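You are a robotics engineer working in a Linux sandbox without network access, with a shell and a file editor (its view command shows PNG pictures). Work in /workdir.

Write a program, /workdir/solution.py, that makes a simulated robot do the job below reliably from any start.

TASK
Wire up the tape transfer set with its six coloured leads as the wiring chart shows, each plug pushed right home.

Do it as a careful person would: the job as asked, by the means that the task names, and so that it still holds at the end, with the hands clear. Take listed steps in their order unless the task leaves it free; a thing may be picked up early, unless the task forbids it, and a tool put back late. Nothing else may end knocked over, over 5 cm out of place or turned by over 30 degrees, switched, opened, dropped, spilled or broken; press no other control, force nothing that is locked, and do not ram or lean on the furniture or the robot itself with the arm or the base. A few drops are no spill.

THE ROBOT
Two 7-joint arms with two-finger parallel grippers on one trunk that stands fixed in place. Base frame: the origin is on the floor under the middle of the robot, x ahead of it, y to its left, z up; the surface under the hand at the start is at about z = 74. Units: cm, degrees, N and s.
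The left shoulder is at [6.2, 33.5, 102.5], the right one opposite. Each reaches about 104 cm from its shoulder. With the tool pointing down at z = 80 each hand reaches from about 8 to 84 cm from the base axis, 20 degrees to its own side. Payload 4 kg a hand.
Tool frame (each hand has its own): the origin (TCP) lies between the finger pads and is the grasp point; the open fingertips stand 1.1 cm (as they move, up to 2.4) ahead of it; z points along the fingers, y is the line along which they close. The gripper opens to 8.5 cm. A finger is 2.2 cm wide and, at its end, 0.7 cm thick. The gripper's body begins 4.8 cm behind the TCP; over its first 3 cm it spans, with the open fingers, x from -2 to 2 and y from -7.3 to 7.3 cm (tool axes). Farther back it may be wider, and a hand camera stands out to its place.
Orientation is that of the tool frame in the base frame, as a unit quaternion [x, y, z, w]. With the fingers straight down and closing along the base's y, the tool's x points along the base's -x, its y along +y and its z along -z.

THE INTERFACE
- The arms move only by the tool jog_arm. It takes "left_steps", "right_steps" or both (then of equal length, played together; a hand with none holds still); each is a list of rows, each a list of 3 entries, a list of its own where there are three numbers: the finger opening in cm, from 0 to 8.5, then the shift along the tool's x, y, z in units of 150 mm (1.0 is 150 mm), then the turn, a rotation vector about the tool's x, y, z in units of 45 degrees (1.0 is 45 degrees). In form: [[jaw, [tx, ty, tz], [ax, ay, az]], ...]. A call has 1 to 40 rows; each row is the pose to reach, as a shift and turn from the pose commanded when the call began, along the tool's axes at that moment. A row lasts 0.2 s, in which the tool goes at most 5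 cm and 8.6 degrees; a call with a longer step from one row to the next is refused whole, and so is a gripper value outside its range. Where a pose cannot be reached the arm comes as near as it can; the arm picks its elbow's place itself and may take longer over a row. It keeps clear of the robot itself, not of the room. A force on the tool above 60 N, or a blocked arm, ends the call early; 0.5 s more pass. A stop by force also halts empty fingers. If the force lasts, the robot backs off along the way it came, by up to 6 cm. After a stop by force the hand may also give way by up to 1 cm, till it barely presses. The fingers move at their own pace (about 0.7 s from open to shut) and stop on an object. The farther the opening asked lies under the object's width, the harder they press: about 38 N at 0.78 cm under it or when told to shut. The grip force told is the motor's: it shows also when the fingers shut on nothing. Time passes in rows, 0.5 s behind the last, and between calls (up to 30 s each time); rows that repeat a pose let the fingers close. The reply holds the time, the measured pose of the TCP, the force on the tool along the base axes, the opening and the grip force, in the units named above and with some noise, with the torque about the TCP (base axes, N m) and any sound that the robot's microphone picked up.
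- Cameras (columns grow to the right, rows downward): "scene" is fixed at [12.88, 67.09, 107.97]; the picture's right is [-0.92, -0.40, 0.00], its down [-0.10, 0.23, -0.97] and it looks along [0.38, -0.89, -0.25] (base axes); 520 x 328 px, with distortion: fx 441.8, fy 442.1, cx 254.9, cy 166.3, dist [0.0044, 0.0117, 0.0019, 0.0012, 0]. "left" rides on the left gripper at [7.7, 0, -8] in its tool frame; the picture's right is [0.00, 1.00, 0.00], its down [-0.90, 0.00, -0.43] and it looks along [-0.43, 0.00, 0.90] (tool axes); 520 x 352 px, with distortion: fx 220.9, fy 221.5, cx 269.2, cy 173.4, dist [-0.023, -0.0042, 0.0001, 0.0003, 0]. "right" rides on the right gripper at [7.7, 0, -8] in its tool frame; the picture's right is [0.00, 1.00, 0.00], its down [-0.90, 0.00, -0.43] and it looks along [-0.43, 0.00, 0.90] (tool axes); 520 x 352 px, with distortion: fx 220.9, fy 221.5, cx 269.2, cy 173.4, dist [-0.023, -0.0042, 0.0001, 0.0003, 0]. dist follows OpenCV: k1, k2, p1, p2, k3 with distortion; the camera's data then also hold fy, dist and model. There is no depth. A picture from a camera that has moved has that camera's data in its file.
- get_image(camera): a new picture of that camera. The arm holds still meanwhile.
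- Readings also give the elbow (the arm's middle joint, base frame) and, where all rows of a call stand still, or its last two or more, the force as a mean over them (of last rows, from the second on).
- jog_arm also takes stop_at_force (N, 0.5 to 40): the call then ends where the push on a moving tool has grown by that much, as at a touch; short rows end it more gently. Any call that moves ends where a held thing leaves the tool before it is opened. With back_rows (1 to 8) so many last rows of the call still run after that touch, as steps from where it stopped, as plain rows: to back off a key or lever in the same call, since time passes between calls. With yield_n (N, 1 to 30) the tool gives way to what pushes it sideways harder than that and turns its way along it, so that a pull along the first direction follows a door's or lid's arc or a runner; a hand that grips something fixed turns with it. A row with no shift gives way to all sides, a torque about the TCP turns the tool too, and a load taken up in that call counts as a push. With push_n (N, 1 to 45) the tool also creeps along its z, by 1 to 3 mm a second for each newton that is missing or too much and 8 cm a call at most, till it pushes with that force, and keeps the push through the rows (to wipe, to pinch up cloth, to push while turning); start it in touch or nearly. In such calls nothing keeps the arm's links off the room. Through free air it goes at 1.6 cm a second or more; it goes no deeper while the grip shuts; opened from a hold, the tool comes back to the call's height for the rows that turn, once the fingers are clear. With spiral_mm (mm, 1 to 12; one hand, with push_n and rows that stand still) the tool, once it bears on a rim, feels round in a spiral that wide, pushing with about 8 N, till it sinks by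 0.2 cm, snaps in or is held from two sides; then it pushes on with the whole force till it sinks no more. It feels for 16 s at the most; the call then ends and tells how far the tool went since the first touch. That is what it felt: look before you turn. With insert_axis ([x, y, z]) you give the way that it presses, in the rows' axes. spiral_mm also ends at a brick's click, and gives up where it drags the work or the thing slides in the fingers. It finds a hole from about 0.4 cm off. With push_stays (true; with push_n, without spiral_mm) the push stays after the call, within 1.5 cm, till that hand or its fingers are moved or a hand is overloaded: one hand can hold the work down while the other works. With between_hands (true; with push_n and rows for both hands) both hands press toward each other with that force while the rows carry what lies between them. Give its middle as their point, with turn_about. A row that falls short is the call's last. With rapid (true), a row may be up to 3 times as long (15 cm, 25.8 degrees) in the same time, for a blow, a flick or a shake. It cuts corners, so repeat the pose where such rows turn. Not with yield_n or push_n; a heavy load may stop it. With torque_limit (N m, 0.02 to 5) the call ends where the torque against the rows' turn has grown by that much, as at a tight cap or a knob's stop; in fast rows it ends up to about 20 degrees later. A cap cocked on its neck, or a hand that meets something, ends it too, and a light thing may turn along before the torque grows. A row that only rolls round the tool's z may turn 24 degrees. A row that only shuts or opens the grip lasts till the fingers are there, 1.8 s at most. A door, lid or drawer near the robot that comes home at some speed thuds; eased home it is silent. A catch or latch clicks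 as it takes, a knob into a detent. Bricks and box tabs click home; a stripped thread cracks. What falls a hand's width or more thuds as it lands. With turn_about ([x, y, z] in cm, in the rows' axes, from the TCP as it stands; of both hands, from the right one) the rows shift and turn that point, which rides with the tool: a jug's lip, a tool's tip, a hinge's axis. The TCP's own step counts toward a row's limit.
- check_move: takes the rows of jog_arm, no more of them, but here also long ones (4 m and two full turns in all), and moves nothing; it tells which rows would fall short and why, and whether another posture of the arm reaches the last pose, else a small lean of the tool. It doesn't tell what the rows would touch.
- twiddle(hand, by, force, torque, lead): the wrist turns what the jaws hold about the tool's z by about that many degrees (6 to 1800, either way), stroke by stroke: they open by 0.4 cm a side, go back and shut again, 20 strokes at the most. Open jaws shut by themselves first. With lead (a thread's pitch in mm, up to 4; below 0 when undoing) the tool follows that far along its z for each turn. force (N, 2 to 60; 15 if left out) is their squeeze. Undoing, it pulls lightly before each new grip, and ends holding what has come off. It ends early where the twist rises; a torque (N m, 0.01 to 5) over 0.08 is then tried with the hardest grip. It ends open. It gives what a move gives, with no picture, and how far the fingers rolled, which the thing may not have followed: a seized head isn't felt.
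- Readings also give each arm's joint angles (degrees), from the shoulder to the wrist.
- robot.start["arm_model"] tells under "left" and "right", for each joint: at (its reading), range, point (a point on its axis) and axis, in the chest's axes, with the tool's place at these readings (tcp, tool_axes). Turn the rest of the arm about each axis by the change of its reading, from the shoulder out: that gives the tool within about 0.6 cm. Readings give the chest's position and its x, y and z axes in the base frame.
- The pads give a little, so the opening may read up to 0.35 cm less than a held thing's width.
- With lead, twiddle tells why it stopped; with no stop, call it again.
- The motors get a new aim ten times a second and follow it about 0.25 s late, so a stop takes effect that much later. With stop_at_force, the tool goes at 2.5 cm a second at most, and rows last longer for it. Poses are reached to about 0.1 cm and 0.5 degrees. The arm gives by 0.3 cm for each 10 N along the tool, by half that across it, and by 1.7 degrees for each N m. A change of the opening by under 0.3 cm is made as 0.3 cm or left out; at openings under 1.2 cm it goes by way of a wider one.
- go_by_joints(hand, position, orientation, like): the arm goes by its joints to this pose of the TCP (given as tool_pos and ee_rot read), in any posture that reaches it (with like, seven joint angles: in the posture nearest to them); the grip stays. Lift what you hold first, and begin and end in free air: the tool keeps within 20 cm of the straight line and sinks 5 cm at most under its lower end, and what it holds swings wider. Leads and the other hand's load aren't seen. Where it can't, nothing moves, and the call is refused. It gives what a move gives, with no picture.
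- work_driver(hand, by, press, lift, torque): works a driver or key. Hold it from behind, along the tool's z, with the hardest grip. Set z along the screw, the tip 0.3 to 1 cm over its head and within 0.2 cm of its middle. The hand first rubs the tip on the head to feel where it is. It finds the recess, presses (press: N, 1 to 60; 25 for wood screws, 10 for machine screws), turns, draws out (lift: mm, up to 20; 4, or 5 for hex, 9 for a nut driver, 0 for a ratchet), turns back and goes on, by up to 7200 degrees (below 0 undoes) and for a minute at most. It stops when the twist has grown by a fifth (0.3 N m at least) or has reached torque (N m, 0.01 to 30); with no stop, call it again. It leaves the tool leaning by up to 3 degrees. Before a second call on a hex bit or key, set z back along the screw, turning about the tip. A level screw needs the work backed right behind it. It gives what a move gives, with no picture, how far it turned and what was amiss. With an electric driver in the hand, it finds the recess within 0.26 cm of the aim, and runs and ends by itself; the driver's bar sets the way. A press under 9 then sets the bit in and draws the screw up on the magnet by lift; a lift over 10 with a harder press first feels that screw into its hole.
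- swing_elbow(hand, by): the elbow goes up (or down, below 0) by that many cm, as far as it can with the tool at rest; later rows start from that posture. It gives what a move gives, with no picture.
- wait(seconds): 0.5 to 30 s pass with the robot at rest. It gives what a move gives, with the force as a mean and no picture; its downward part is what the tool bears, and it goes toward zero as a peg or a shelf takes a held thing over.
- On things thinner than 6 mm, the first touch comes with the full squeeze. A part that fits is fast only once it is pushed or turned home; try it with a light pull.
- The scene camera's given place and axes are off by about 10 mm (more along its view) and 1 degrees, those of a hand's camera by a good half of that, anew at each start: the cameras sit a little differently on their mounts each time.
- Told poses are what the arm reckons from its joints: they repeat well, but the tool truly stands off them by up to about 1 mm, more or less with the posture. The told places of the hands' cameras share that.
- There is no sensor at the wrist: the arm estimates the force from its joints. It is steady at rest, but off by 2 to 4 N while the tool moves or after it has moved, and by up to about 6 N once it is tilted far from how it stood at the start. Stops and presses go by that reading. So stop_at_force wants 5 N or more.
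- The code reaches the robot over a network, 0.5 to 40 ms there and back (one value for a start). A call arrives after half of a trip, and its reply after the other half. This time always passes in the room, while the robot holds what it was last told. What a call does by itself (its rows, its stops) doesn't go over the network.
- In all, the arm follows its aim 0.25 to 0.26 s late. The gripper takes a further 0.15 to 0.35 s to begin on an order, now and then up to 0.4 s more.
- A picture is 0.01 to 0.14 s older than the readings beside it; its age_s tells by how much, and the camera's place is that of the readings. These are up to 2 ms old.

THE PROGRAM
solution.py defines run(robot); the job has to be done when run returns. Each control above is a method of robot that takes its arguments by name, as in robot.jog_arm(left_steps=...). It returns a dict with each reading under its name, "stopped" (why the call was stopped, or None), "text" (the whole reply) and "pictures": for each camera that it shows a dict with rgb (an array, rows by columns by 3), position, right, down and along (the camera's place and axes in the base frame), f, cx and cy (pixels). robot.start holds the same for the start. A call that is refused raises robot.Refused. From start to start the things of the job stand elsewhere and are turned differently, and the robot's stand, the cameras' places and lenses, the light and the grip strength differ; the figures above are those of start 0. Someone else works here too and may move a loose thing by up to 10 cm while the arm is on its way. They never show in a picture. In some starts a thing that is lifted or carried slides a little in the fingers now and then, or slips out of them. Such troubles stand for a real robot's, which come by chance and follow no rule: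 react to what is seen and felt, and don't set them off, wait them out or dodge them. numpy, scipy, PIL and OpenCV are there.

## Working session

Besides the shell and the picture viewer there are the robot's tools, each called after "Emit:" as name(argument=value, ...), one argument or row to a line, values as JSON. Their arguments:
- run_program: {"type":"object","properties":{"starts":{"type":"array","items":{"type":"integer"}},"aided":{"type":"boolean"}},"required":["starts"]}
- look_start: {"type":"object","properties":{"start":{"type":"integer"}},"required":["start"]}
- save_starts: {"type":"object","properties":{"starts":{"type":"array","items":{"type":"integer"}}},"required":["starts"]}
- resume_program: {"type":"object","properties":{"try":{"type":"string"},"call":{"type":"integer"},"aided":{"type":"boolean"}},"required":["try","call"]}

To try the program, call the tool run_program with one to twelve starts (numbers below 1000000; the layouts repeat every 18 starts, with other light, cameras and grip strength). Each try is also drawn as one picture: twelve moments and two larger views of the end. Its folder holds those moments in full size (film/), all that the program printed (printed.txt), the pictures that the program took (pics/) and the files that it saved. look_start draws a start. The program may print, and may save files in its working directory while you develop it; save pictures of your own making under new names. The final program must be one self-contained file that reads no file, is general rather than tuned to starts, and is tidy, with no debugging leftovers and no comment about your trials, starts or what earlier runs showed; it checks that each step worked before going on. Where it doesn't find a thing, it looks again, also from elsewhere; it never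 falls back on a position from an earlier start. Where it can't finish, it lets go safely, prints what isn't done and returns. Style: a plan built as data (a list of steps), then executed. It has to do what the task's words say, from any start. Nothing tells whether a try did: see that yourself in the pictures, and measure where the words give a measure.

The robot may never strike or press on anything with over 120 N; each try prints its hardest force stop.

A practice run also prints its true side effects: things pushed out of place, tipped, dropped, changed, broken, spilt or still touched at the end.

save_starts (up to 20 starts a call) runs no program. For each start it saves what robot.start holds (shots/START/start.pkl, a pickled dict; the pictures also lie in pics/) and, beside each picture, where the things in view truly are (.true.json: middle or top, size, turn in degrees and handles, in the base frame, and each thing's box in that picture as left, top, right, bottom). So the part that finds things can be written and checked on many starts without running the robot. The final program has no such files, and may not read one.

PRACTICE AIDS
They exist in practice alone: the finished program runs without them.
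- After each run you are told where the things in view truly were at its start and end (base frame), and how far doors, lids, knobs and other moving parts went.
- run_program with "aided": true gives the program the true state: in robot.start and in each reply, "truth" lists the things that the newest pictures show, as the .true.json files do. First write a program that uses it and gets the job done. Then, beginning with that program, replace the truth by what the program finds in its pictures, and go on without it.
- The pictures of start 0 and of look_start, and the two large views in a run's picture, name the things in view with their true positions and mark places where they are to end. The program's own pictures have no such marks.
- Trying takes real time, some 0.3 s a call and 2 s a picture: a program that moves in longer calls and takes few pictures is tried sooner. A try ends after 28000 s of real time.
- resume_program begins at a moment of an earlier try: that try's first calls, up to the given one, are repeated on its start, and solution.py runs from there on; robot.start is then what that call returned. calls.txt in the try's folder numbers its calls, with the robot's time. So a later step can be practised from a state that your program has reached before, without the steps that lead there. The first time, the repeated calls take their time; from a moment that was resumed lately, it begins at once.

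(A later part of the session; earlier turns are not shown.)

```bash
cd /workdir; cat > lib1.py <<'E'
import numpy as np, pickle, time, cv2
from scipy.spatial.transform import Rotation as Rot
np.set_printoptions(precision=2,suppress=True,linewidth=220)
def frame(yaw,pitch,roll=0):
    return Rot.from_euler('ZXY',[yaw,roll,-pitch],degrees=True).as_matrix()@np.diag([-1.,1,-1])
def angles(R):
    y,r,p=Rot.from_matrix(R@np.diag([-1.,1,-1])).as_euler('ZXY',degrees=True); return y,-p,r
def campose(p,cal=np.zeros(6)):
    R=np.array([p['right'],p['down'],p['along']]).T
    return p['position']+R@cal[:3], R@Rot.from_rotvec(cal[3:]).as_matrix()
def proj(p,X,cal=np.zeros(6)):
    c,R=campose(p,cal); q=(np.asarray(X,float)-c)@R
    x=q[...,0]/q[...,2]; y=q[...,1]/q[...,2]; k1,k2,p1,p2,k3=p['dist']; r2=x*x+y*y
    d=1+k1*r2+k2*r2*r2+k3*r2**3
    return np.stack([p['f']*(x*d+2*p1*x*y+p2*(r2+2*x*x))+p['cx'],p['fy']*(y*d+p1*(r2+2*y*y)+2*p2*x*y)+p['cy']],-1)
Y=dict(iV=11.8,iL=8.4,iR=5,oV=0,oL=-3.4,oR=-6.8,cV=-12.6,cL=-16,cR=-19.4,cP=-23.6,cS=-27.6,cD=-31.3,mP=-40.5,mS=-45.5,dD=-56)
col=dict(V='y',L='w',R='r',S='g',D='b',P=None)
def maps(rgb):
    a=cv2.GaussianBlur(rgb.astype(np.float32),(0,0),0.7); r,g,b=a.transpose(2,0,1); s=a.sum(2)/3+25
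    m=dict(y=(np.minimum(r,g)-b)/s,r=(r-np.maximum(g,b)*1.3)/s,g=(g-np.maximum(r,b))/s*1.5,b=(b-np.maximum(r,g))/s)
    l=a.min(2); m['w']=(l-cv2.GaussianBlur(l,(0,0),3))/s*2
    return {k:np.clip(v,0,0.6) for k,v in m.items()}
def find(p):
    M=maps(p['rgb']); xs=np.arange(40,82,.25); ys=np.arange(-75,55,.25)
    X=np.stack(np.broadcast_arrays(xs[:,None],ys[None],78.),-1); uv=proj(p,X).astype(np.float32)
    c,R=campose(p); q=(X-c)@R; ok=(np.hypot(q[...,0],q[...,1])<1.6*q[...,2])
    G={k:cv2.remap(m,uv[...,0],uv[...,1],cv2.INTER_LINEAR)*ok for k,m in M.items()}
    G={k:g-np.maximum(np.roll(g,7,1),np.roll(g,-7,1)) for k,g in G.items()}
    best=None
    for yaw in np.arange(-6,6.1,1):
        S=0
        for n,y in Y.items():
            if col[n[1]]: S=S+np.roll(G[col[n[1]]],(round(y*np.sin(np.radians(yaw))*4),-round(y*4)),(0,1))
        i,j=np.unravel_index(S.argmax(),S.shape)
        if best is None or S[i,j]>best[0]: best=(round(float(S[i,j]),2),float(xs[i]),float(ys[j]),float(yaw))
    return best
class Bot:
    def __init__(s,robot):
        s.r=robot; s.last=robot.start; s.n=0; s.log=[]; s.watch=None; s.truth={}
        s.jaw={h:min(8.5,s.last[h+'_width']) for h in('left','right')}
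        s.cmd={}
        for h in('left','right'): s.sync(h)
    def sync(s,h,near=0):
        p,R=s.pose(h); a=np.array(angles(R)); a[0]=near+(a[0]-near+180)%360-180; s.cmd[h]=np.r_[p,a]
    def pose(s,h):
        return np.array(s.last[h+'_tool_pos']),Rot.from_quat(s.last[h+'_ee_rot']).as_matrix()
    def path(s,h,ways,step,turn):
        out=[]; c=s.cmd[h]
        for w in ways:
            w=np.r_[w,np.zeros(6-len(w))]; d=w-c
            n=max(1,int(np.ceil(max(np.linalg.norm(d[:3])/step,np.linalg.norm(d[3:])/turn))))
            out+=[c+d*k/n for k in range(1,n+1)]; c=w
        return out
    def rows(s,h,P):
        c=s.cmd[h]; R0=frame(*c[3:])
        return [[s.jaw[h],list(R0.T@(w[:3]-c[:3])/15),list(Rot.from_matrix(R0.T@frame(*w[3:])).as_rotvec(degrees=True)/45)] for w in P]
    def check(s,h,*ways):
        return s.r.check_move(**{h+'_steps':s.rows(h,s.path(h,ways,15,25))})
    def move(s,h,*ways,jaw=None,step=4.5,turn=8.0,hold=1,say=True,**kw):
        if jaw is not None: s.jaw[h]=jaw
        P=s.path(h,ways or [s.cmd[h]],step,turn); P+=[P[-1]]*hold; t=time.time()
        while P:
            n=1
            while n<min(40,len(P)) and np.abs(P[n][3:]-s.cmd[h][3:]).sum()<170: n+=1
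            s.last=s.r.jog_arm(**{h+'_steps':s.rows(h,P[:n])},**kw); s.cmd[h]=w=P[n-1]; P=P[n:]
            if s.last['stopped'] or 'push_n' in kw: s.sync(h,w[3]); break
        q,Q=s.pose(h)
        s.log.append((h,w,{k:v for k,v in s.last.items() if k!='pictures'}))
        ex=[l for l in s.last['text'].split('\n') if not l.startswith(('left','right','chest','time_s'))]
        tr=[(t['centre'],t.get('yaw'),t.get('tilt')) for t in s.last.get('truth',[]) if t['name']==s.watch]
        tr=sorted(tr,key=lambda t:np.linalg.norm(t[0]-q))[:1]
        if say: print(h[0],w,'err',q-w[:3],np.degrees(Rot.from_matrix(Q@frame(*w[3:]).T).as_rotvec()).round(1),'F',s.last[h+'_force'],'w',s.last[h+'_width'],'q',np.round(s.last[h+'_joint angles']).astype(int),tr,ex,'t',s.last['time_s'],'rt %.1f'%(time.time()-t))
        return s.last
    def snap(s,cam,name='x'):
        r=dict(s.last,**s.r.get_image(camera=cam)); s.last=r
        pickle.dump(r,open(f'snap_{s.n:03d}_{name}.pkl','wb')); s.n+=1
        return r['pictures'][cam]
E
cat > e1.py <<'E'
def run(robot):
    b=Bot(robot); st=robot.start
    sc,px,oy,_=max(find(st['pictures'][c]) for c in('left','right')); print(sc,px,oy)
    for h,sg in(('left',1),('right',-1)):
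        c=b.cmd[h]; print(h,c,st[h+'_joint angles'])
    h='right'
    print(b.check(h,[px-15,oy-50,90,-90,15]))
    print(b.check(h,[px-15,oy-50,90,-90,15],[px-5,oy-56,80,0,20])['text'])
    b.move('left',[35,35,105,40,0])
    r=robot.go_by_joints(hand=h,position=[px-15,oy-45,100],orientation=list(Rot.from_matrix(frame(-90,10)).as_quat()),like=[-20,25,0,85,0,70,100]); b.last=r; print(r['text']); b.sync(h,-90)
    b.move(h,[px-15,oy-50,84,-90,15],jaw=1)
    for yaw in(-60,-40,-25,-10,0):
        b.move(h,[px-10,oy-56,84,yaw,20])
    b.move(h,[px-4,oy-56,80,0,25]); b.snap('scene'); b.snap(h)
    b.move(h,[px-15,oy-50,84,-90,15])
    b.move(h,[px-10,oy-30,84,-90,15])
    b.move(h,[px-6,oy-12,82,0,15])
    b.move(h,[px-30,oy-45,82,-90,15])
    b.move(h,[px-15,oy-15,85,-180,15]);b.move(h,[px-15,oy-15,85,-270,15])
    b.move(h,[35,-45,105,-60,0])
    h='left'
    b.move(h,[px-30,oy+5,82,90,15],jaw=1)
    b.move(h,[px-10,oy,82,0,15])
    b.move(h,[px-10,35,82,0,15])
    b.move(h,[px-10,oy-31,82,0,20])
    b.move(h,[px-10,oy-31,84,-90,15])
E
cat lib1.py e1.py > solution.py
```

```text
(no output)
```

Emit:
run_program(
  starts=[0,9,12],
)

```text
start 0: the program ran to its end; ended at 65 s after 26 calls; force stops 0; side effects: none; picture: runs/009_start0/film.png
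truly, at the start (base frame, cm): yellow lead middle [42.8, -9.7, 74.4]; yellow plug middle [39.1, 14.1, 74.6], turned 8.0 degrees; yellow plug middle [46.4, -33.6, 74.6], turned -171.0 degrees; white lead middle [21.2, -18.5, 74.3]; white plug middle [20.3, 5.6, 74.6], turned 2.0 degrees; white plug middle [21.9, -42.6, 74.6], turned -178.0 degrees; red lead middle [30.6, -13.1, 74.3]; red plug middle [26.9, 10.8, 74.6], turned 9.0 degrees; red plug middle [34.0, -37.0, 74.6], turned -171.0 degrees; grey lead middle [42.6, -19.6, 74.3]; grey plug middle [44.4, 4.5, 74.5], turned -4.0 degrees; grey plug middle [40.9, -43.6, 74.5], turned 176.0 degrees; green lead middle [31.0, -32.4, 74.2]; green plug middle [27.2, -8.4, 74.5], turned 15.0 degrees; green plug middle [33.4, -56.7, 74.5], turned -175.0 degrees; blue lead middle [36.8, -20.4, 74.2]
truly, at the end (base frame, cm): yellow lead middle [42.8, -9.7, 74.4]; yellow plug middle [39.1, 14.1, 74.6], turned 8.0 degrees; yellow plug middle [46.4, -33.6, 74.6], turned -171.0 degrees; white lead middle [21.2, -18.5, 74.3]; white plug middle [20.3, 5.6, 74.6], turned 2.0 degrees; white plug middle [21.9, -42.6, 74.6], turned -178.0 degrees; red lead middle [30.6, -13.1, 74.3]; red plug middle [26.9, 10.8, 74.6], turned 9.0 degrees; red plug middle [34.0, -37.0, 74.6], turned -171.0 degrees; grey lead middle [42.6, -19.6, 74.3]; grey plug middle [44.4, 4.5, 74.5], turned -4.0 degrees; grey plug middle [40.9, -43.6, 74.5], turned 176.0 degrees; green lead middle [31.0, -32.4, 74.2]; green plug middle [27.2, -8.4, 74.5], turned 15.0 degrees; green plug middle [33.4, -56.7, 74.5], turned -175.0 degrees; blue lead middle [36.8, -20.4, 74.2]
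0  23 -21 135  69  10 110] [] [] t 20.4 rt 0.9
r [ 41.25 -48.25  84.   -10.    20.     0.  ] err [-0.06 -0.07 -0.06] [-0.1  0.3  0.2] F [-1.0, 0.8, 1.5] w 1.0 q [-61  28 -42 133  67  14 131] [] [] t 21.5 rt 1.1
r [ 41.25 -48.25  84.     0.    20.     0.  ] err [-0.04 -0.05 -0.04] [-0.2  0.2 -0.2] F [-3.0, 1.1, -0.7] w 1.0 q [-70  32 -51 132  64  18 147] [] [] t 22.7 rt 0.8
r [ 47.25 -48.25  80.     0.    25.     0.  ] err [-0.04 -0.06 -0.03] [0.1 0.3 0.2] F [-0.7, -0.1, -0.2] w 1.0 q [-58  40 -41 129 108  14 104] [] [] t 24.6 rt 1.5
r [ 36.25 -42.25  84.   -90.    15.     0.  ] err [-0.08 -0.01  0.  ] [-0.   0.1 -0. ] F [1.8, 0.1, -0.6] w 1.0 q [-39  31 -49 129  56  48  38] [] [] t 27.8 rt 2.2
r [ 41.25 -22.25  84.   -90.    15.     0.  ] err [-0.14  0.   -0.04] [-0.2  0.2 -0. ] F [1.2, 1.4, 0.6] w 1.0 q [ -5  40 -49 112  48  62  19] [] [] t 29.5 rt 1.3
r [45.25 -4.25 82.    0.   15.    0.  ] err [-0.15 -0.07 -0.07] [-0.2  0.2 -0. ] F [-1.1, 0.0, 0.3] w 1.0 q [  6  52 -61 108  74  59  78] [] [] t 32.7 rt 2.2
r [ 21.25 -37.25  82.   -90.    15.     0.  ] err [5.85 8.01 0.06] [-0.1  0.3 22. ] F [-1.3, 1.4, -0.7] w 1.0 q [-20  54 -86 145  68  74  -5] [] [] t 36.3 rt 2.9
r [  36.25   -7.25   85.   -180.     15.      0.  ] err [-6.43 11.51 -0.11] [-0.1  0.3 21.9] F [-0.3, 0.7, -2.3] w 1.0 q [ 20  57 -63  88  38  74 -66] [] [] t 39.5 rt 2.3
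r [  36.25   -7.25   85.   -270.     15.      0.  ] err [-6.4  11.49 -0.08] [-0.2  0.5 21.7] F [-1.2, 0.8, 1.4] w 1.0 q [  18   37  -43  111   20   34 -138] [] [] t 42.6 rt 2.3
r [ 35. -45. 105. -60.   0.   0.] err [ 7.84 13.76 -0.02] [-0.1  0.3 21.9] F [-0.2, 2.2, -0.7] w 1.0 q [ -47   51 -108   94   49  102   84] [] [] t 49.4 rt 4.9
l [21.25 12.75 82.   90.   15.    0.  ] err [-0.08 -0.08 -0.06] [ 0.3 -0.   0. ] F [-0.4, -0.6, 2.1] w 1.0 q [ 60  26  -2 128  12  40  17] [] [] t 52.6 rt 2.2
l [41.25  7.75 82.    0.   15.    0.  ] err [-0.03 -0.03 -0.01] [-0.2 -0.1  0.1] F [-1.3, -0.3, -0.5] w 1.0 q [ 30  32 -18 119  46  27  95] [] [] t 55.7 rt 2.4
l [41.25 35.   82.    0.   15.    0.  ] err [-0.07  0.04 -0.03] [-0.1 -0.1  0.1] F [-0.4, -1.7, 0.7] w 1.0 q [-21  25 -22 136  55  10 129] [] [] t 57.8 rt 1.5
l [ 41.25 -23.25  82.     0.    20.     0.  ] err [-0.09 -0.09 -0.01] [ 0.2  0.1 -0.1] F [0.4, -0.3, 0.5] w 1.0 q [ 59  56 -17  65  39  58  93] [] [] t 61.2 rt 2.7
l [ 41.25 -23.25  84.   -90.    15.     0.  ] err [-0.03  0.04  0.03] [ 0.   0.2 -0. ] F [-1.0, 0.1, 2.2] w 1.0 q [ 26  82 -95  67  86  83 176] [] [] t 65.2 rt 2.9

start 9: the program ran to its end; ended at 56 s after 26 calls; force stops 0; side effects: none; picture: runs/009_start9/film.png
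truly, at the start (base frame, cm): yellow lead middle [52.2, -8.4, 74.3]; yellow plug middle [50.7, 15.7, 74.6], turned 4.0 degrees; yellow plug middle [53.8, -32.5, 74.6], turned -175.0 degrees; white lead middle [41.1, -13.7, 74.3]; white plug middle [38.3, 10.3, 74.6], turned 8.0 degrees; white plug middle [44.7, -37.6, 74.6], turned -165.0 degrees; red lead middle [44.7, -7.0, 74.3]; red plug middle [41.1, 16.9, 74.6], turned 9.0 degrees; red plug middle [48.2, -30.9, 74.6], turned -171.0 degrees; grey lead middle [61.3, -16.8, 74.3]; grey plug middle [60.6, 7.3, 74.5], turned 2.0 degrees; grey plug middle [62.0, -40.9, 74.5], turned -178.0 degrees; green lead middle [43.9, -21.5, 74.2]; green plug middle [40.5, 2.7, 74.5], turned 9.0 degrees; green plug middle [46.6, -45.7, 74.5], turned -175.0 degrees; blue lead middle [53.5, -21.2, 74.2]
truly, at the end (base frame, cm): yellow lead middle [52.2, -8.4, 74.3]; yellow plug middle [50.7, 15.7, 74.6], turned 4.0 degrees; yellow plug middle [53.8, -32.5, 74.6], turned -175.0 degrees; white lead middle [41.1, -13.7, 74.3]; white plug middle [38.3, 10.3, 74.6], turned 8.0 degrees; white plug middle [44.7, -37.6, 74.6], turned -165.0 degrees; red lead middle [44.7, -7.0, 74.3]; red plug middle [41.1, 16.9, 74.6], turned 9.0 degrees; red plug middle [48.2, -30.9, 74.6], turned -171.0 degrees; grey lead middle [61.3, -16.8, 74.3]; grey plug middle [60.6, 7.3, 74.5], turned 2.0 degrees; grey plug middle [62.0, -40.9, 74.5], turned -178.0 degrees; green lead middle [43.9, -21.5, 74.2]; green plug middle [40.5, 2.7, 74.5], turned 9.0 degrees; green plug middle [46.6, -45.7, 74.5], turned -175.0 degrees; blue lead middle [53.5, -21.2, 74.2]
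w 1.05 q [-31  34 -23 110  44  24 131] [] [] t 13.8 rt 0.8
r [ 55.75 -48.    84.   -10.    20.     0.  ] err [-0.07 -0.02  0.09] [-0.1  0.2  0.1] F [0.2, 1.1, -1.1] w 1.05 q [-41  37 -33 110  45  24 148] [] [] t 14.9 rt 1.1
r [ 55.75 -48.    84.     0.    20.     0.  ] err [-0.07 -0.03  0.09] [-0.2  0.2  0.2] F [0.2, 0.1, -1.5] w 1.05 q [-48  40 -40 108  45  26 160] [] [] t 16.0 rt 0.8
r [ 61.75 -48.    80.     0.    25.     0.  ] err [-0.07  0.03  0.04] [0.2 0.2 0.2] F [2.5, 0.1, 0.3] w 1.05 q [-40  46 -31 104  52  16 154] [] [] t 17.1 rt 0.8
r [ 50.75 -42.    84.   -90.    15.     0.  ] err [-0.12 -0.01  0.04] [-0.1  0.2  0.1] F [0.5, -1.3, 0.0] w 1.05 q [  1  34   3 104  20  43  77] [] [] t 20.3 rt 2.5
r [ 55.75 -22.    84.   -90.    15.     0.  ] err [-0.09  0.03 -0.01] [-0.2  0.1  0.2] F [1.3, -0.1, 2.8] w 1.05 q [22 43  1 86 16 58 60] [] [] t 22.0 rt 1.3
r [59.75 -4.   82.    0.   15.    0.  ] err [-0.14  0.05 -0.03] [-0.1  0.1  0.1] F [-0.2, -2.4, -0.5] w 1.05 q [ 20  48 -23  84  38  44 120] [] [] t 25.1 rt 2.3
r [ 35.75 -37.    82.   -90.    15.     0.  ] err [-0.11 -0.05  0.03] [-0.  -0.2  0.2] F [1.6, 0.1, 0.5] w 1.05 q [ 14  24   9 133  26  27  61] [] [] t 28.2 rt 2.4
r [  50.75   -7.     85.   -180.     15.      0.  ] err [-0.1   0.02 -0.01] [ 0.  -0.1  0.1] F [0.6, -2.0, 0.3] w 1.05 q [ 35  49  17  72 -19  76 -14] [] [] t 31.4 rt 2.3
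r [  50.75   -7.     85.   -270.     15.      0.  ] err [-0.1  0.   0. ] [-0.   0.3  0. ] F [0.3, 0.2, -0.6] w 1.05 q [ 43  40  34  97 -46  54 -77] [] [] t 34.5 rt 2.4
r [ 35. -45. 105. -60.   0.   0.] err [-0.03 -0.06  0.04] [ 0.1  0.2 -0. ] F [0.4, 0.5, -0.1] w 1.05 q [ -2   1  22 105   0  74 144] [] [] t 41.2 rt 4.9
l [35.75 13.   82.   90.   15.    0.  ] err [-0.03 -0.02 -0.06] [ 0.  -0.2 -0. ] F [1.9, -0.7, 0.7] w 0.99 q [ 48  33   7 113  10  45  40] [] [] t 43.9 rt 1.8
l [55.75  8.   82.    0.   15.    0.  ] err [ 0.05 -0.01  0.01] [ 0.1 -0.1  0. ] F [1.8, -2.2, -1.0] w 0.99 q [ 20  42 -17  96  35  36 121] [] [] t 47.0 rt 2.0
l [55.75 35.   82.    0.   15.    0.  ] err [-0.05 -0.01 -0.04] [-0.1 -0.1 -0. ] F [2.2, -2.1, -2.3] w 0.99 q [-20  37 -25 110  36  25 150] [] [] t 48.9 rt 1.4
l [ 55.75 -23.    82.     0.    20.     0.  ] err [ 0.   -0.05 -0.03] [ 0.  -0.3 -0.1] F [2.5, 0.8, -2.0] w 0.99 q [ 51  66 -14  41  33  65 113] [] [] t 52.4 rt 2.3
l [ 55.75 -23.    84.   -90.    15.     0.  ] err [ 0.04  0.01 -0.44] [-1.1 -0.5 21.7] F [-1.0, 0.5, -1.7] w 0.99 q [ 28  84 -98  45  93  84 175] [] [] t 56.0 rt 2.6

start 12: the program ran to its end; ended at 54 s after 26 calls; force stops 0; side effects: none; picture: runs/009_start12/film.png
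truly, at the start (base frame, cm): yellow lead middle [47.8, 11.4, 74.3]; yellow plug middle [46.7, 35.5, 74.6], turned 2.0 degrees; yellow plug middle [48.6, -12.7, 74.6], turned -178.0 degrees; white lead middle [31.8, 7.0, 74.5]; white plug middle [35.9, 30.3, 74.6], turned -6.0 degrees; white plug middle [19.3, -11.9, 74.7], turned 119.0 degrees; red lead middle [28.3, 13.6, 74.3]; red plug middle [31.6, 37.6, 74.6], turned -8.0 degrees; red plug middle [24.8, -10.3, 74.6], turned 172.0 degrees; grey lead middle [44.0, 3.8, 74.4]; grey plug middle [48.9, 27.4, 74.6], turned -15.0 degrees; grey plug middle [39.1, -19.7, 74.6], turned 167.0 degrees; green lead middle [29.5, -8.9, 74.2]; green plug middle [29.4, 15.4, 74.5], turned -3.0 degrees; green plug middle [32.2, -33.0, 74.5], turned -175.0 degrees; blue lead middle [39.6, -9.6, 74.2]
truly, at the end (base frame, cm): yellow lead middle [47.8, 11.4, 74.3]; yellow plug middle [46.7, 35.5, 74.6], turned 2.0 degrees; yellow plug middle [48.6, -12.7, 74.6], turned -178.0 degrees; white lead middle [31.8, 7.0, 74.5]; white plug middle [35.9, 30.3, 74.6], turned -6.0 degrees; white plug middle [19.3, -11.9, 74.7], turned 119.0 degrees; red lead middle [28.3, 13.6, 74.3]; red plug middle [31.6, 37.6, 74.6], turned -8.0 degrees; red plug middle [24.8, -10.3, 74.6], turned 172.0 degrees; grey lead middle [44.0, 3.8, 74.4]; grey plug middle [48.9, 27.4, 74.6], turned -15.0 degrees; grey plug middle [39.1, -19.7, 74.6], turned 167.0 degrees; green lead middle [29.5, -8.9, 74.2]; green plug middle [29.4, 15.4, 74.5], turned -3.0 degrees; green plug middle [32.2, -33.0, 74.5], turned -175.0 degrees; blue lead middle [39.6, -9.6, 74.2]
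 -5 133  54  25  68] [] [] t 12.3 rt 1.0
r [ 41. -29.  84. -25.  20.   0.] err [-0.03  0.04  0.01] [-0.1 -0.2 -0.1] F [-0.6, -1.0, -0.4] w 0.99 q [ 15  20  -5 137  63  18  76] [] [] t 13.4 rt 0.9
r [ 41. -29.  84. -10.  20.   0.] err [-0.01  0.03  0.01] [-0.3 -0.2  0.2] F [-1.0, -1.0, -0.3] w 0.99 q [ 10  19  -4 139  73  10  85] [] [] t 14.6 rt 1.0
r [ 41. -29.  84.   0.  20.   0.] err [ 0.04 -0.03  0.02] [ 0.1 -0.4 -0.1] F [-1.2, -0.7, -0.6] w 0.99 q [  6  19  -4 140  78   4  93] [] [] t 15.7 rt 0.9
r [ 47. -29.  80.   0.  25.   0.] err [0.03 0.01 0.01] [-0.   0.2  0.2] F [-0.5, -1.8, 0.2] w 0.99 q [ 37  35  39 138  57 -22 113] [] [] t 17.8 rt 1.5
r [ 36. -23.  84. -90.  15.   0.] err [0.06 0.02 0.03] [0.1 0.1 0.2] F [-0.5, -0.5, -0.6] w 0.99 q [ 47  26  21 122   6  40  58] [] [] t 20.9 rt 2.3
r [ 41.  -3.  84. -90.  15.   0.] err [ 0.    0.04 -0.06] [-0.   0.1  0.2] F [-0.4, -0.7, 0.6] w 0.99 q [57 42 17 90  0 61 47] [] [] t 22.6 rt 1.3
r [45. 15. 82.  0. 15.  0.] err [-0.02 -0.01 -0.01] [ 0.1 -0.1  0.1] F [-1.1, -0.2, 0.3] w 0.99 q [ 54  49  -6  77  23  48 108] [] [] t 25.7 rt 2.2
r [ 21. -18.  82. -90.  15.   0.] err [-0.01 -0.01 -0.02] [ 0.1 -0.2  0. ] F [0.2, -0.5, 0.3] w 0.99 q [ 73  23  20 137   2  33  35] [] [] t 28.8 rt 2.3
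r [  36.   12.   85. -180.   15.    0.] err [-0.03 -0.03 -0.01] [ 0.  -0.1  0.2] F [-0.2, -0.6, 0.2] w 0.99 q [ 65  51  32  72 -35  77 -29] [] [] t 32.0 rt 2.2
r [  36.   12.   85. -270.   15.    0.] err [ 0.   -0.01  0.01] [-0.1  0.1 -0.1] F [0.9, -0.1, 0.0] w 0.99 q [ 82  44  50  98 -57  54 -96] [] [] t 35.1 rt 2.3
r [ 35. -45. 105. -60.   0.   0.] err [0.01 0.02 0.03] [-0.3 -0.2 -0. ] F [0.4, -0.8, -0.2] w 0.99 q [ 29   0  52 106   0  74 144] [] [] t 41.9 rt 4.9
l [21. 32. 82. 90. 15.  0.] err [4.19 0.88 6.87] [ -4.5   0.5 -15.2] F [0.6, -0.4, -0.5] w 1.05 q [  69   72  137  145  -43   88 -167] [] [] t 43.5 rt 1.3
l [41. 27. 82.  0. 15.  0.] err [ 2.26 -4.15  7.26] [ -4.3   0.7 -14.8] F [0.3, 0.4, 0.5] w 1.05 q [  67   60  107  127  -72   86 -102] [] [] t 46.6 rt 2.1
l [41. 35. 82.  0. 15.  0.] err [ 4.3  -4.36  6.6 ] [ -4.4   0.7 -14.7] F [1.3, -0.1, 0.8] w 1.05 q [ 52  58 102 125 -73  85 -90] [] [] t 47.7 rt 0.9
l [41. -4. 82.  0. 20.  0.] err [-5.73 -2.95  9.7 ] [ -4.6   0.6 -14.8] F [0.9, -0.4, -0.3] w 1.05 q [  99   90  130  109  -89  112 -157] [] [] t 51.1 rt 2.3
l [ 41.  -4.  84. -90.  15.   0.] err [-5.65 -2.77  9.7 ] [ -4.4   0.4 -15. ] F [1.9, -0.3, -0.2] w 1.05 q [ 90  58  96 101 -75  97 -64] [] [] t 54.2 rt 2.1
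```

```bash
cd /workdir; ls -la --time-style=full-iso runs/*/printed.txt | tail -4; for d in runs/008* runs/009* runs/010*; do cat $d/printed.txt | cut -c1-420; done
```

```text
-rw-r--r-- 1 agent agent  4196 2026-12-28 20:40:06.783487295 +0000 runs/007_start0/printed.txt
-rw-r--r-- 1 agent agent  4273 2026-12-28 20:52:14.100485913 +0000 runs/009_start0/printed.txt
-rw-r--r-- 1 agent agent  4089 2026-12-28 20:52:06.150149907 +0000 runs/009_start12/printed.txt
-rw-r--r-- 1 agent agent  4248 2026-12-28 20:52:05.049326312 +0000 runs/009_start9/printed.txt
4.85 51.25 7.75
left [ 45.51   6.78 109.77   0.     0.11   0.  ] [23.9, 23.2, -15.6, 68.5, 6.1, 88.9, 141.6]
right [ 48.46 -39.83 105.38  -0.11   0.23   0.  ] [28.4, 21.8, 55.1, 86.4, -18.0, 81.0, -152.5]
{'stopped': None, 'text': 'every row is in reach', 'every row is in reach': '', 'pictures': {}}
every row is in reach
l [ 35.  35. 105.  40.   0.   0.] err [-0.07  0.    0.05] [-0.   0.1 -0.1] F [-0.3, -1.4, 0.7] w 8.51 q [ -3  -2   1 107   0  74 144] [] [] t 2.4 rt 1.6
time_s: 14.9
left_tool_pos: [34.97, 34.97, 105.03]
left_ee_rot: [-0.34, 0.94, 0.001, -0.001]
left_force: [0.4, -0.2, 0.3]
left_ft_torque: [-0.08, -0.04, -0.14]
left_width: 8.51
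left_gripper_force: 0.0
left_joint angles: [-2.9, -1.5, 1.1, 107.3, 0.1, 74.4, 144.1]
left_elbow: [4.9, 33.5, 144.52]
right_tool_pos: [36.29, -37.25, 100.01]
right_ee_rot: [0.705, 0.704, -0.06, 0.062]
right_force: [1.8, 0.9, 0.5]
right_ft_torque: [-0.07, 0.24, 0.27]
right_width: 8.51
right_gripper_force: 0.1
right_joint angles: [-18.5, 3.7, -21.5, 113.0, 12.5, 64.5, 81.5]
right_elbow: [8.21, -34.31, 144.5]
chest position: [0.01, 0.01, 102.48]
chest axes: [[1.0, 0.0, 0.0], [0.0, 1.0, 0.0], [0.0, 0.0, 1.0]]
r [ 36.25 -42.25  84.   -90.    15.     0.  ] err [-0.06 -0.03 -0.01] [ 0.1  0.4 -0.1] F [-1.1, 1.9, -0.2] w 1.0 q [-15  23 -16 130  39  35  57] [] [] t 16.4 rt 1.5
r [ 41.25 -48.25  84.   -60.    20.     0.  ] err [-0.09 -0.06  0.04] [-0.1  0.2 -0.3] F [0.2, 1.2, 1.2] w 1.0 q [-22  24 -14 130  58  25  77] [] [] t 17.9 rt 1.1
r [ 41.25 -48.25  84.   -40.    20.     0.  ] err [-0.08  0.02  0.06] [-0.3 -0.1  0.2] F [-2.8, 1.0, 0.2] w 1.0 q [-29  22 -15 134  68  15  92] [] [] t 19.3 rt 1.0
r [ 41.25 -48.25  84.   -25.    20.     0.  ] err [-0.08 -0.01  0.02] [-0.3 -0.1 -0.1] F [-2.7, 0.1, 1.4] w 1.0 q [-40  23 -21 135  69  10 110] [] [] t 20.4 rt 0.9
r [ 41.25 -48.25  84.   -10.    20.     0.  ] err [-0.06 -0.07 -0.06] [-0.1  0.3  0.2] F [-1.0, 0.8, 1.5] w 1.0 q [-61  28 -42 133  67  14 131] [] [] t 21.5 rt 1.1
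r [ 41.25 -48.25  84.     0.    20.     0.  ] err [-0.04 -0.05 -0.04] [-0.2  0.2 -0.2] F [-3.0, 1.1, -0.7] w 1.0 q [-70  32 -51 132  64  18 147] [] [] t 22.7 rt 0.8
r [ 47.25 -48.25  80.     0.    25.     0.  ] err [-0.04 -0.06 -0.03] [0.1 0.3 0.2] F [-0.7, -0.1, -0.2] w 1.0 q [-58  40 -41 129 108  14 104] [] [] t 24.6 rt 1.5
r [ 36.25 -42.25  84.   -90.    15.     0.  ] err [-0.08 -0.01  0.  ] [-0.   0.1 -0. ] F [1.8, 0.1, -0.6] w 1.0 q [-39  31 -49 129  56  48  38] [] [] t 27.8 rt 2.2
r [ 41.25 -22.25  84.   -90.    15.     0.  ] err [-0.14  0.   -0.04] [-0.2  0.2 -0. ] F [1.2, 1.4, 0.6] w 1.0 q [ -5  40 -49 112  48  62  19] [] [] t 29.5 rt 1.3
r [45.25 -4.25 82.    0.   15.    0.  ] err [-0.15 -0.07 -0.07] [-0.2  0.2 -0. ] F [-1.1, 0.0, 0.3] w 1.0 q [  6  52 -61 108  74  59  78] [] [] t 32.7 rt 2.2
r [ 21.25 -37.25  82.   -90.    15.     0.  ] err [5.85 8.01 0.06] [-0.1  0.3 22. ] F [-1.3, 1.4, -0.7] w 1.0 q [-20  54 -86 145  68  74  -5] [] [] t 36.3 rt 2.9
r [  36.25   -7.25   85.   -180.     15.      0.  ] err [-6.43 11.51 -0.11] [-0.1  0.3 21.9] F [-0.3, 0.7, -2.3] w 1.0 q [ 20  57 -63  88  38  74 -66] [] [] t 39.5 rt 2.3
r [  36.25   -7.25   85.   -270.     15.      0.  ] err [-6.4  11.49 -0.08] [-0.2  0.5 21.7] F [-1.2, 0.8, 1.4] w 1.0 q [  18   37  -43  111   20   34 -138] [] [] t 42.6 rt 2.3
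r [ 35. -45. 105. -60.   0.   0.] err [ 7.84 13.76 -0.02] [-0.1  0.3 21.9] F [-0.2, 2.2, -0.7] w 1.0 q [ -47   51 -108   94   49  102   84] [] [] t 49.4 rt 4.9
l [21.25 12.75 82.   90.   15.    0.  ] err [-0.08 -0.08 -0.06] [ 0.3 -0.   0. ] F [-0.4, -0.6, 2.1] w 1.0 q [ 60  26  -2 128  12  40  17] [] [] t 52.6 rt 2.2
l [41.25  7.75 82.    0.   15.    0.  ] err [-0.03 -0.03 -0.01] [-0.2 -0.1  0.1] F [-1.3, -0.3, -0.5] w 1.0 q [ 30  32 -18 119  46  27  95] [] [] t 55.7 rt 2.4
l [41.25 35.   82.    0.   15.    0.  ] err [-0.07  0.04 -0.03] [-0.1 -0.1  0.1] F [-0.4, -1.7, 0.7] w 1.0 q [-21  25 -22 136  55  10 129] [] [] t 57.8 rt 1.5
l [ 41.25 -23.25  82.     0.    20.     0.  ] err [-0.09 -0.09 -0.01] [ 0.2  0.1 -0.1] F [0.4, -0.3, 0.5] w 1.0 q [ 59  56 -17  65  39  58  93] [] [] t 61.2 rt 2.7
l [ 41.25 -23.25  84.   -90.    15.     0.  ] err [-0.03  0.04  0.03] [ 0.   0.2 -0. ] F [-1.0, 0.1, 2.2] w 1.0 q [ 26  82 -95  67  86  83 176] [] [] t 65.2 rt 2.9
6.36 51.0 27.0
left [ 47.42  38.76 103.03   0.    -0.     0.  ] [23.9, 18.7, 43.9, 91.5, -13.3, 75.1, -158.1]
right [ 37.53  -3.36 102.03   0.     0.11   0.  ] [37.5, 18.7, -7.7, 88.9, 2.7, 72.5, 134.3]
{'stopped': None, 'text': 'every row is in reach', 'every row is in reach': '', 'pictures': {}}
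every row is in reach
l [ 35.  35. 105.  40.   0.   0.] err [-0.02 -0.09 -0.03] [ 0.1 -0.3 -0.1] F [0.8, 0.5, -0.1] w 8.53 q [  76   29  116  109  -26   84 -175] [] [] t 2.6 rt 2.0
time_s: 7.5
left_tool_pos: [35.01, 34.93, 104.99]
left_ee_rot: [-0.341, 0.94, 0.0, 0.002]
left_force: [0.9, 1.0, 0.7]
left_ft_torque: [-0.29, 0.02, -0.08]
left_width: 8.53
left_gripper_force: 0.0
left_joint angles: [76.2, 28.7, 115.6, 109.1, -25.9, 84.6, -174.9]
left_elbow: [12.4, 13.21, 139.09]
right_tool_pos: [36.01, -18.01, 100.01]
right_ee_rot: [0.705, 0.704, -0.062, 0.061]
right_force: [-0.7, -0.4, 0.2]
right_ft_torque: [0.18, -0.03, 0.0]
right_width: 8.53
right_gripper_force: 0.1
right_joint angles: [25.1, 11.2, -10.5, 104.1, 10.6, 71.1, 50.5]
right_elbow: [13.49, -30.1, 143.79]
chest position: [-0.0, -0.01, 102.5]
chest axes: [[1.0, 0.0, 0.0], [0.0, 1.0, 0.0], [0.0, 0.0, 1.0]]
r [ 36. -23.  84. -90.  15.   0.] err [-0.01  0.03 -0.01] [-0.2  0.1  0.1] F [-0.5, -1.2, 1.1] w 0.99 q [ 26  26  -6 122  23  43  40] [] [] t 9.5 rt 1.7
r [ 41. -29.  84. -60.  20.   0.] err [0.01 0.01 0.04] [ 0.1 -0.3  0.1] F [-0.7, -1.1, 0.9] w 0.99 q [ 20  25  -5 127  42  34  59] [] [] t 11.0 rt 1.2
r [ 41. -29.  84. -40.  20.   0.] err [ 0.02  0.   -0.01] [-0.  -0.2  0.1] F [0.1, -1.2, 0.8] w 0.99 q [ 18  22  -5 133  54  25  68] [] [] t 12.3 rt 1.0
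r [ 41. -29.  84. -25.  20.   0.] err [-0.03  0.04  0.01] [-0.1 -0.2 -0.1] F [-0.6, -1.0, -0.4] w 0.99 q [ 15  20  -5 137  63  18  76] [] [] t 13.4 rt 0.9
r [ 41. -29.  84. -10.  20.   0.] err [-0.01  0.03  0.01] [-0.3 -0.2  0.2] F [-1.0, -1.0, -0.3] w 0.99 q [ 10  19  -4 139  73  10  85] [] [] t 14.6 rt 1.0
r [ 41. -29.  84.   0.  20.   0.] err [ 0.04 -0.03  0.02] [ 0.1 -0.4 -0.1] F [-1.2, -0.7, -0.6] w 0.99 q [  6  19  -4 140  78   4  93] [] [] t 15.7 rt 0.9
r [ 47. -29.  80.   0.  25.   0.] err [0.03 0.01 0.01] [-0.   0.2  0.2] F [-0.5, -1.8, 0.2] w 0.99 q [ 37  35  39 138  57 -22 113] [] [] t 17.8 rt 1.5
r [ 36. -23.  84. -90.  15.   0.] err [0.06 0.02 0.03] [0.1 0.1 0.2] F [-0.5, -0.5, -0.6] w 0.99 q [ 47  26  21 122   6  40  58] [] [] t 20.9 rt 2.3
r [ 41.  -3.  84. -90.  15.   0.] err [ 0.    0.04 -0.06] [-0.   0.1  0.2] F [-0.4, -0.7, 0.6] w 0.99 q [57 42 17 90  0 61 47] [] [] t 22.6 rt 1.3
r [45. 15. 82.  0. 15.  0.] err [-0.02 -0.01 -0.01] [ 0.1 -0.1  0.1] F [-1.1, -0.2, 0.3] w 0.99 q [ 54  49  -6  77  23  48 108] [] [] t 25.7 rt 2.2
r [ 21. -18.  82. -90.  15.   0.] err [-0.01 -0.01 -0.02] [ 0.1 -0.2  0. ] F [0.2, -0.5, 0.3] w 0.99 q [ 73  23  20 137   2  33  35] [] [] t 28.8 rt 2.3
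r [  36.   12.   85. -180.   15.    0.] err [-0.03 -0.03 -0.01] [ 0.  -0.1  0.2] F [-0.2, -0.6, 0.2] w 0.99 q [ 65  51  32  72 -35  77 -29] [] [] t 32.0 rt 2.2
r [  36.   12.   85. -270.   15.    0.] err [ 0.   -0.01  0.01] [-0.1  0.1 -0.1] F [0.9, -0.1, 0.0] w 0.99 q [ 82  44  50  98 -57  54 -96] [] [] t 35.1 rt 2.3
r [ 35. -45. 105. -60.   0.   0.] err [0.01 0.02 0.03] [-0.3 -0.2 -0. ] F [0.4, -0.8, -0.2] w 0.99 q [ 29   0  52 106   0  74 144] [] [] t 41.9 rt 4.9
l [21. 32. 82. 90. 15.  0.] err [4.19 0.88 6.87] [ -4.5   0.5 -15.2] F [0.6, -0.4, -0.5] w 1.05 q [  69   72  137  145  -43   88 -167] [] [] t 43.5 rt 1.3
l [41. 27. 82.  0. 15.  0.] err [ 2.26 -4.15  7.26] [ -4.3   0.7 -14.8] F [0.3, 0.4, 0.5] w 1.05 q [  67   60  107  127  -72   86 -102] [] [] t 46.6 rt 2.1
l [41. 35. 82.  0. 15.  0.] err [ 4.3  -4.36  6.6 ] [ -4.4   0.7 -14.7] F [1.3, -0.1, 0.8] w 1.05 q [ 52  58 102 125 -73  85 -90] [] [] t 47.7 rt 0.9
l [41. -4. 82.  0. 20.  0.] err [-5.73 -2.95  9.7 ] [ -4.6   0.6 -14.8] F [0.9, -0.4, -0.3] w 1.05 q [  99   90  130  109  -89  112 -157] [] [] t 51.1 rt 2.3
l [ 41.  -4.  84. -90.  15.   0.] err [-5.65 -2.77  9.7 ] [ -4.4   0.4 -15. ] F [1.9, -0.3, -0.2] w 1.05 q [ 90  58  96 101 -75  97 -64] [] [] t 54.2 rt 2.1
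6.14 65.75 8.0
left [ 44.41  11.88 104.78   0.    -0.     0.  ] [7.4, 21.1, -31.0, 83.4, 10.9, 78.5, 141.2]
right [ 42.89 -33.4  111.14   0.11  -0.     0.  ] [119.6, -34.1, 79.8, 87.9, 33.8, 97.4, 143.2]
{'stopped': None, 'text': 'every row is in reach', 'every row is in reach': '', 'pictures': {}}
every row is in reach
l [ 35.  35. 105.  40.   0.   0.] err [-0.05 -0.01  0.  ] [ 0.  0. -0.] F [0.4, -0.3, -0.6] w 8.52 q [-19  -1 -14 107   0  74 145] [] [] t 2.2 rt 1.6
time_s: 8.4
left_tool_pos: [34.98, 34.95, 105.0]
left_ee_rot: [-0.342, 0.94, 0.001, 0.0]
left_force: [1.8, -1.2, -0.8]
left_ft_torque: [0.2, 0.26, -0.13]
left_width: 8.52
left_gripper_force: 0.0
left_joint angles: [-19.1, -1.2, -14.6, 107.1, -0.3, 74.1, 144.6]
left_elbow: [4.79, 33.21, 144.5]
right_tool_pos: [50.79, -37.01, 99.98]
right_ee_rot: [0.705, 0.704, -0.061, 0.062]
right_force: [0.1, 0.2, 0.8]
right_ft_torque: [-0.07, 0.09, 0.13]
right_width: 8.52
right_gripper_force: 0.0
right_joint angles: [-4.7, 21.9, -8.9, 89.1, 14.1, 70.3, 81.4]
right_elbow: [21.5, -34.81, 141.61]
chest position: [-0.01, 0.0, 102.48]
chest axes: [[1.0, 0.0, 0.0], [0.0, 1.0, 0.0], [0.0, 0.0, 1.0]]
r [ 50.75 -42.    84.   -90.    15.     0.  ] err [-0.1   0.01  0.  ] [0.  0.  0.2] F [0.2, -0.2, 1.3] w 1.05 q [ -4  34  -4 104  25  44  73] [] [] t 9.9 rt 1.4
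r [ 55.75 -48.    84.   -60.    20.     0.  ] err [-0.03  0.   -0.02] [0.3 0.2 0.1] F [-0.6, 0.8, 0.2] w 1.05 q [-13  36  -8 104  37  34  97] [] [] t 11.4 rt 1.1
r [ 55.75 -48.    84.   -40.    20.     0.  ] err [-0.05  0.02  0.06] [-0.1  0.3  0.1] F [1.3, 1.9, -0.5] w 1.05 q [-21  34 -14 108  42  27 115] [] [] t 12.7 rt 0.9
r [ 55.75 -48.    84.   -25.    20.     0.  ] err [-0.11 -0.01  0.07] [0.2 0.1 0.1] F [0.6, 0.1, 0.6] w 1.05 q [-31  34 -23 110  44  24 131] [] [] t 13.8 rt 0.8
r [ 55.75 -48.    84.   -10.    20.     0.  ] err [-0.07 -0.02  0.09] [-0.1  0.2  0.1] F [0.2, 1.1, -1.1] w 1.05 q [-41  37 -33 110  45  24 148] [] [] t 14.9 rt 1.1
r [ 55.75 -48.    84.     0.    20.     0.  ] err [-0.07 -0.03  0.09] [-0.2  0.2  0.2] F [0.2, 0.1, -1.5] w 1.05 q [-48  40 -40 108  45  26 160] [] [] t 16.0 rt 0.8
r [ 61.75 -48.    80.     0.    25.     0.  ] err [-0.07  0.03  0.04] [0.2 0.2 0.2] F [2.5, 0.1, 0.3] w 1.05 q [-40  46 -31 104  52  16 154] [] [] t 17.1 rt 0.8
r [ 50.75 -42.    84.   -90.    15.     0.  ] err [-0.12 -0.01  0.04] [-0.1  0.2  0.1] F [0.5, -1.3, 0.0] w 1.05 q [  1  34   3 104  20  43  77] [] [] t 20.3 rt 2.5
r [ 55.75 -22.    84.   -90.    15.     0.  ] err [-0.09  0.03 -0.01] [-0.2  0.1  0.2] F [1.3, -0.1, 2.8] w 1.05 q [22 43  1 86 16 58 60] [] [] t 22.0 rt 1.3
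r [59.75 -4.   82.    0.   15.    0.  ] err [-0.14  0.05 -0.03] [-0.1  0.1  0.1] F [-0.2, -2.4, -0.5] w 1.05 q [ 20  48 -23  84  38  44 120] [] [] t 25.1 rt 2.3
r [ 35.75 -37.    82.   -90.    15.     0.  ] err [-0.11 -0.05  0.03] [-0.  -0.2  0.2] F [1.6, 0.1, 0.5] w 1.05 q [ 14  24   9 133  26  27  61] [] [] t 28.2 rt 2.4
r [  50.75   -7.     85.   -180.     15.      0.  ] err [-0.1   0.02 -0.01] [ 0.  -0.1  0.1] F [0.6, -2.0, 0.3] w 1.05 q [ 35  49  17  72 -19  76 -14] [] [] t 31.4 rt 2.3
r [  50.75   -7.     85.   -270.     15.      0.  ] err [-0.1  0.   0. ] [-0.   0.3  0. ] F [0.3, 0.2, -0.6] w 1.05 q [ 43  40  34  97 -46  54 -77] [] [] t 34.5 rt 2.4
r [ 35. -45. 105. -60.   0.   0.] err [-0.03 -0.06  0.04] [ 0.1  0.2 -0. ] F [0.4, 0.5, -0.1] w 1.05 q [ -2   1  22 105   0  74 144] [] [] t 41.2 rt 4.9
l [35.75 13.   82.   90.   15.    0.  ] err [-0.03 -0.02 -0.06] [ 0.  -0.2 -0. ] F [1.9, -0.7, 0.7] w 0.99 q [ 48  33   7 113  10  45  40] [] [] t 43.9 rt 1.8
l [55.75  8.   82.    0.   15.    0.  ] err [ 0.05 -0.01  0.01] [ 0.1 -0.1  0. ] F [1.8, -2.2, -1.0] w 0.99 q [ 20  42 -17  96  35  36 121] [] [] t 47.0 rt 2.0
l [55.75 35.   82.    0.   15.    0.  ] err [-0.05 -0.01 -0.04] [-0.1 -0.1 -0. ] F [2.2, -2.1, -2.3] w 0.99 q [-20  37 -25 110  36  25 150] [] [] t 48.9 rt 1.4
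l [ 55.75 -23.    82.     0.    20.     0.  ] err [ 0.   -0.05 -0.03] [ 0.  -0.3 -0.1] F [2.5, 0.8, -2.0] w 0.99 q [ 51  66 -14  41  33  65 113] [] [] t 52.4 rt 2.3
l [ 55.75 -23.    84.   -90.    15.     0.  ] err [ 0.04  0.01 -0.44] [-1.1 -0.5 21.7] F [-1.0, 0.5, -1.7] w 0.99 q [ 28  84 -98  45  93  84 175] [] [] t 56.0 rt 2.6cat: 'runs/008*/printed.txt': No such file or directory
cat: 'runs/010*/printed.txt': No such file or directory
```

```bash
cd /workdir; cat > e2.py <<'E'
import os,sys
def plugs(tr,c):
    out=[(np.array(t['centre']),t['yaw']+90) for t in tr if t['name']==c+' plug']
    if not out:
        L=[t for t in tr if t['name']==c+' lead'][0]
        e=sorted({tuple(x) for x in L['corners']},key=lambda x:-x[1]); e=np.array(e); d=e[0]-e[-1]; d/=np.linalg.norm(d); a=np.degrees(np.arctan2(d[1],d[0]))
        out=[(e[0]+2.1*d,a),(e[-1]-2.1*d,a-180)]
    return sorted(out,key=lambda x:-x[0][1])
W=dict(yellow=1.2,red=1.2,white=1.2,green=1.0,blue=1.65,grey=2.0)
def grasp(b,h,c,yaw,col,th=18):
    u=np.array([np.cos(np.radians(yaw)),np.sin(np.radians(yaw)),0]); R=frame(yaw,th)
    tip=c-0.3*u; tip[2]=74.08+1.1*np.sin(np.radians(th)); p=tip-2.4*R[:,2]
    b.move(h,[*(p+[0,0,5]),yaw,th],jaw=W[col]+1.2); b.move(h,[*p,yaw,th],step=1.5,hold=2); b.move(h,jaw=0,hold=3)
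    q,Q=b.pose(h); b.move(h,[*(p+[0,0,6]),yaw,th],step=2)
    return Q.T@(c-q)
def push(b,h,R,F0,lim=26,n=16,dx=0.25):
    F=F0*0
    for k in range(n):
        c=b.cmd[h].copy(); p,Q=b.pose(h)
        c[0]+=dx; c[1:3]+=0.03*F[1:]
        c[3:]=angles(Rot.from_rotvec(0.7*Rot.from_matrix(R@Q.T).as_rotvec()).as_matrix()@frame(*c[3:]))
        r=b.move(h,c,hold=2); F=np.array(r[h+'_force'])-F0*[1,0,0]
        if 'snap' in r['text']: return True
        if F[0]<-lim: break
    return False
def run(robot):
    sys.stdout=open('out.txt','w')
    k=int(os.getcwd().split('start')[-1])//18
    b=Bot(robot); h='left'; col,sock=[('yellow','oV'),('green','cS'),('blue','cD'),('grey','cP')][k%4]; b.watch=col+' plug'
    b.move('right',[40,-55,105,0,0])
    c,yaw=plugs(robot.start['truth'],col)[0]; th=18
    loc=grasp(b,h,c,yaw,col,th)
    S=np.array([51.62,8.06+Y[sock],78.0]); R=frame(0,th); half=2.55 if col=='green' else 2.3
    T=S-[half,0,0]-R@loc
    b.move(h,[*(T+[-5,0,3]),0,th]); b.snap(h)
    b.move(h,[*(T+[-.4,0,0]),0,th],step=1.5); b.snap(h)
    if k<4:
        for dy,dz in [(0,0),(.1,0),(-.1,0),(0,.1),(0,-.1),(.2,0),(-.2,0),(0,.2),(0,-.2),(.3,0),(-.3,0),(0,.3),(0,-.3),(.4,0),(-.4,0),(0,.4),(0,-.4)]:
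            b.move(h,[*(T+[-.4,dy,dz]),0,th],step=.5,say=False); F0=np.array(b.last[h+'_force'])
            b.move(h,[*(T+[.5,dy,dz]),0,th],step=.25,hold=2,say=False)
            print('poke',dy,dz,b.pose(h)[0]-T,np.array(b.last[h+'_force'])-F0,[(t['centre'],t['tilt']) for t in b.last['truth'] if t['name']==b.watch and t['centre'][2]>77])
            b.move(h,[*(T+[-.4,dy,dz]),0,th],step=.5,hold=0,say=False)
        tests=[(0,0)]
    else: tests=[(5,0),(-5,0),(10,0),(-10,0),(0,6),(0,0)]
    for dp,dyaw in tests:
        print('TEST',dp,dyaw)
        R2=frame(dyaw,th+dp); T2=S-R2@(loc+R.T@[half,0,0])
        b.move(h,[*(T2+[-.4,0,0]),dyaw,th+dp],step=.5,turn=3,hold=2); F0=np.array(b.last[h+'_force'])
        b.move(h,[*(T2+[.2,0,0]),dyaw,th+dp],step=.3,hold=2)
        print('HOME',push(b,h,R2,F0))
        b.move(h,[*(T2+[-2,0,0]),dyaw,th+dp],step=.3,hold=2)
    sys.stdout.close(); sys.stdout=sys.__stdout__
E
cat lib1.py e2.py > solution.py
```

```text
(no output)
```

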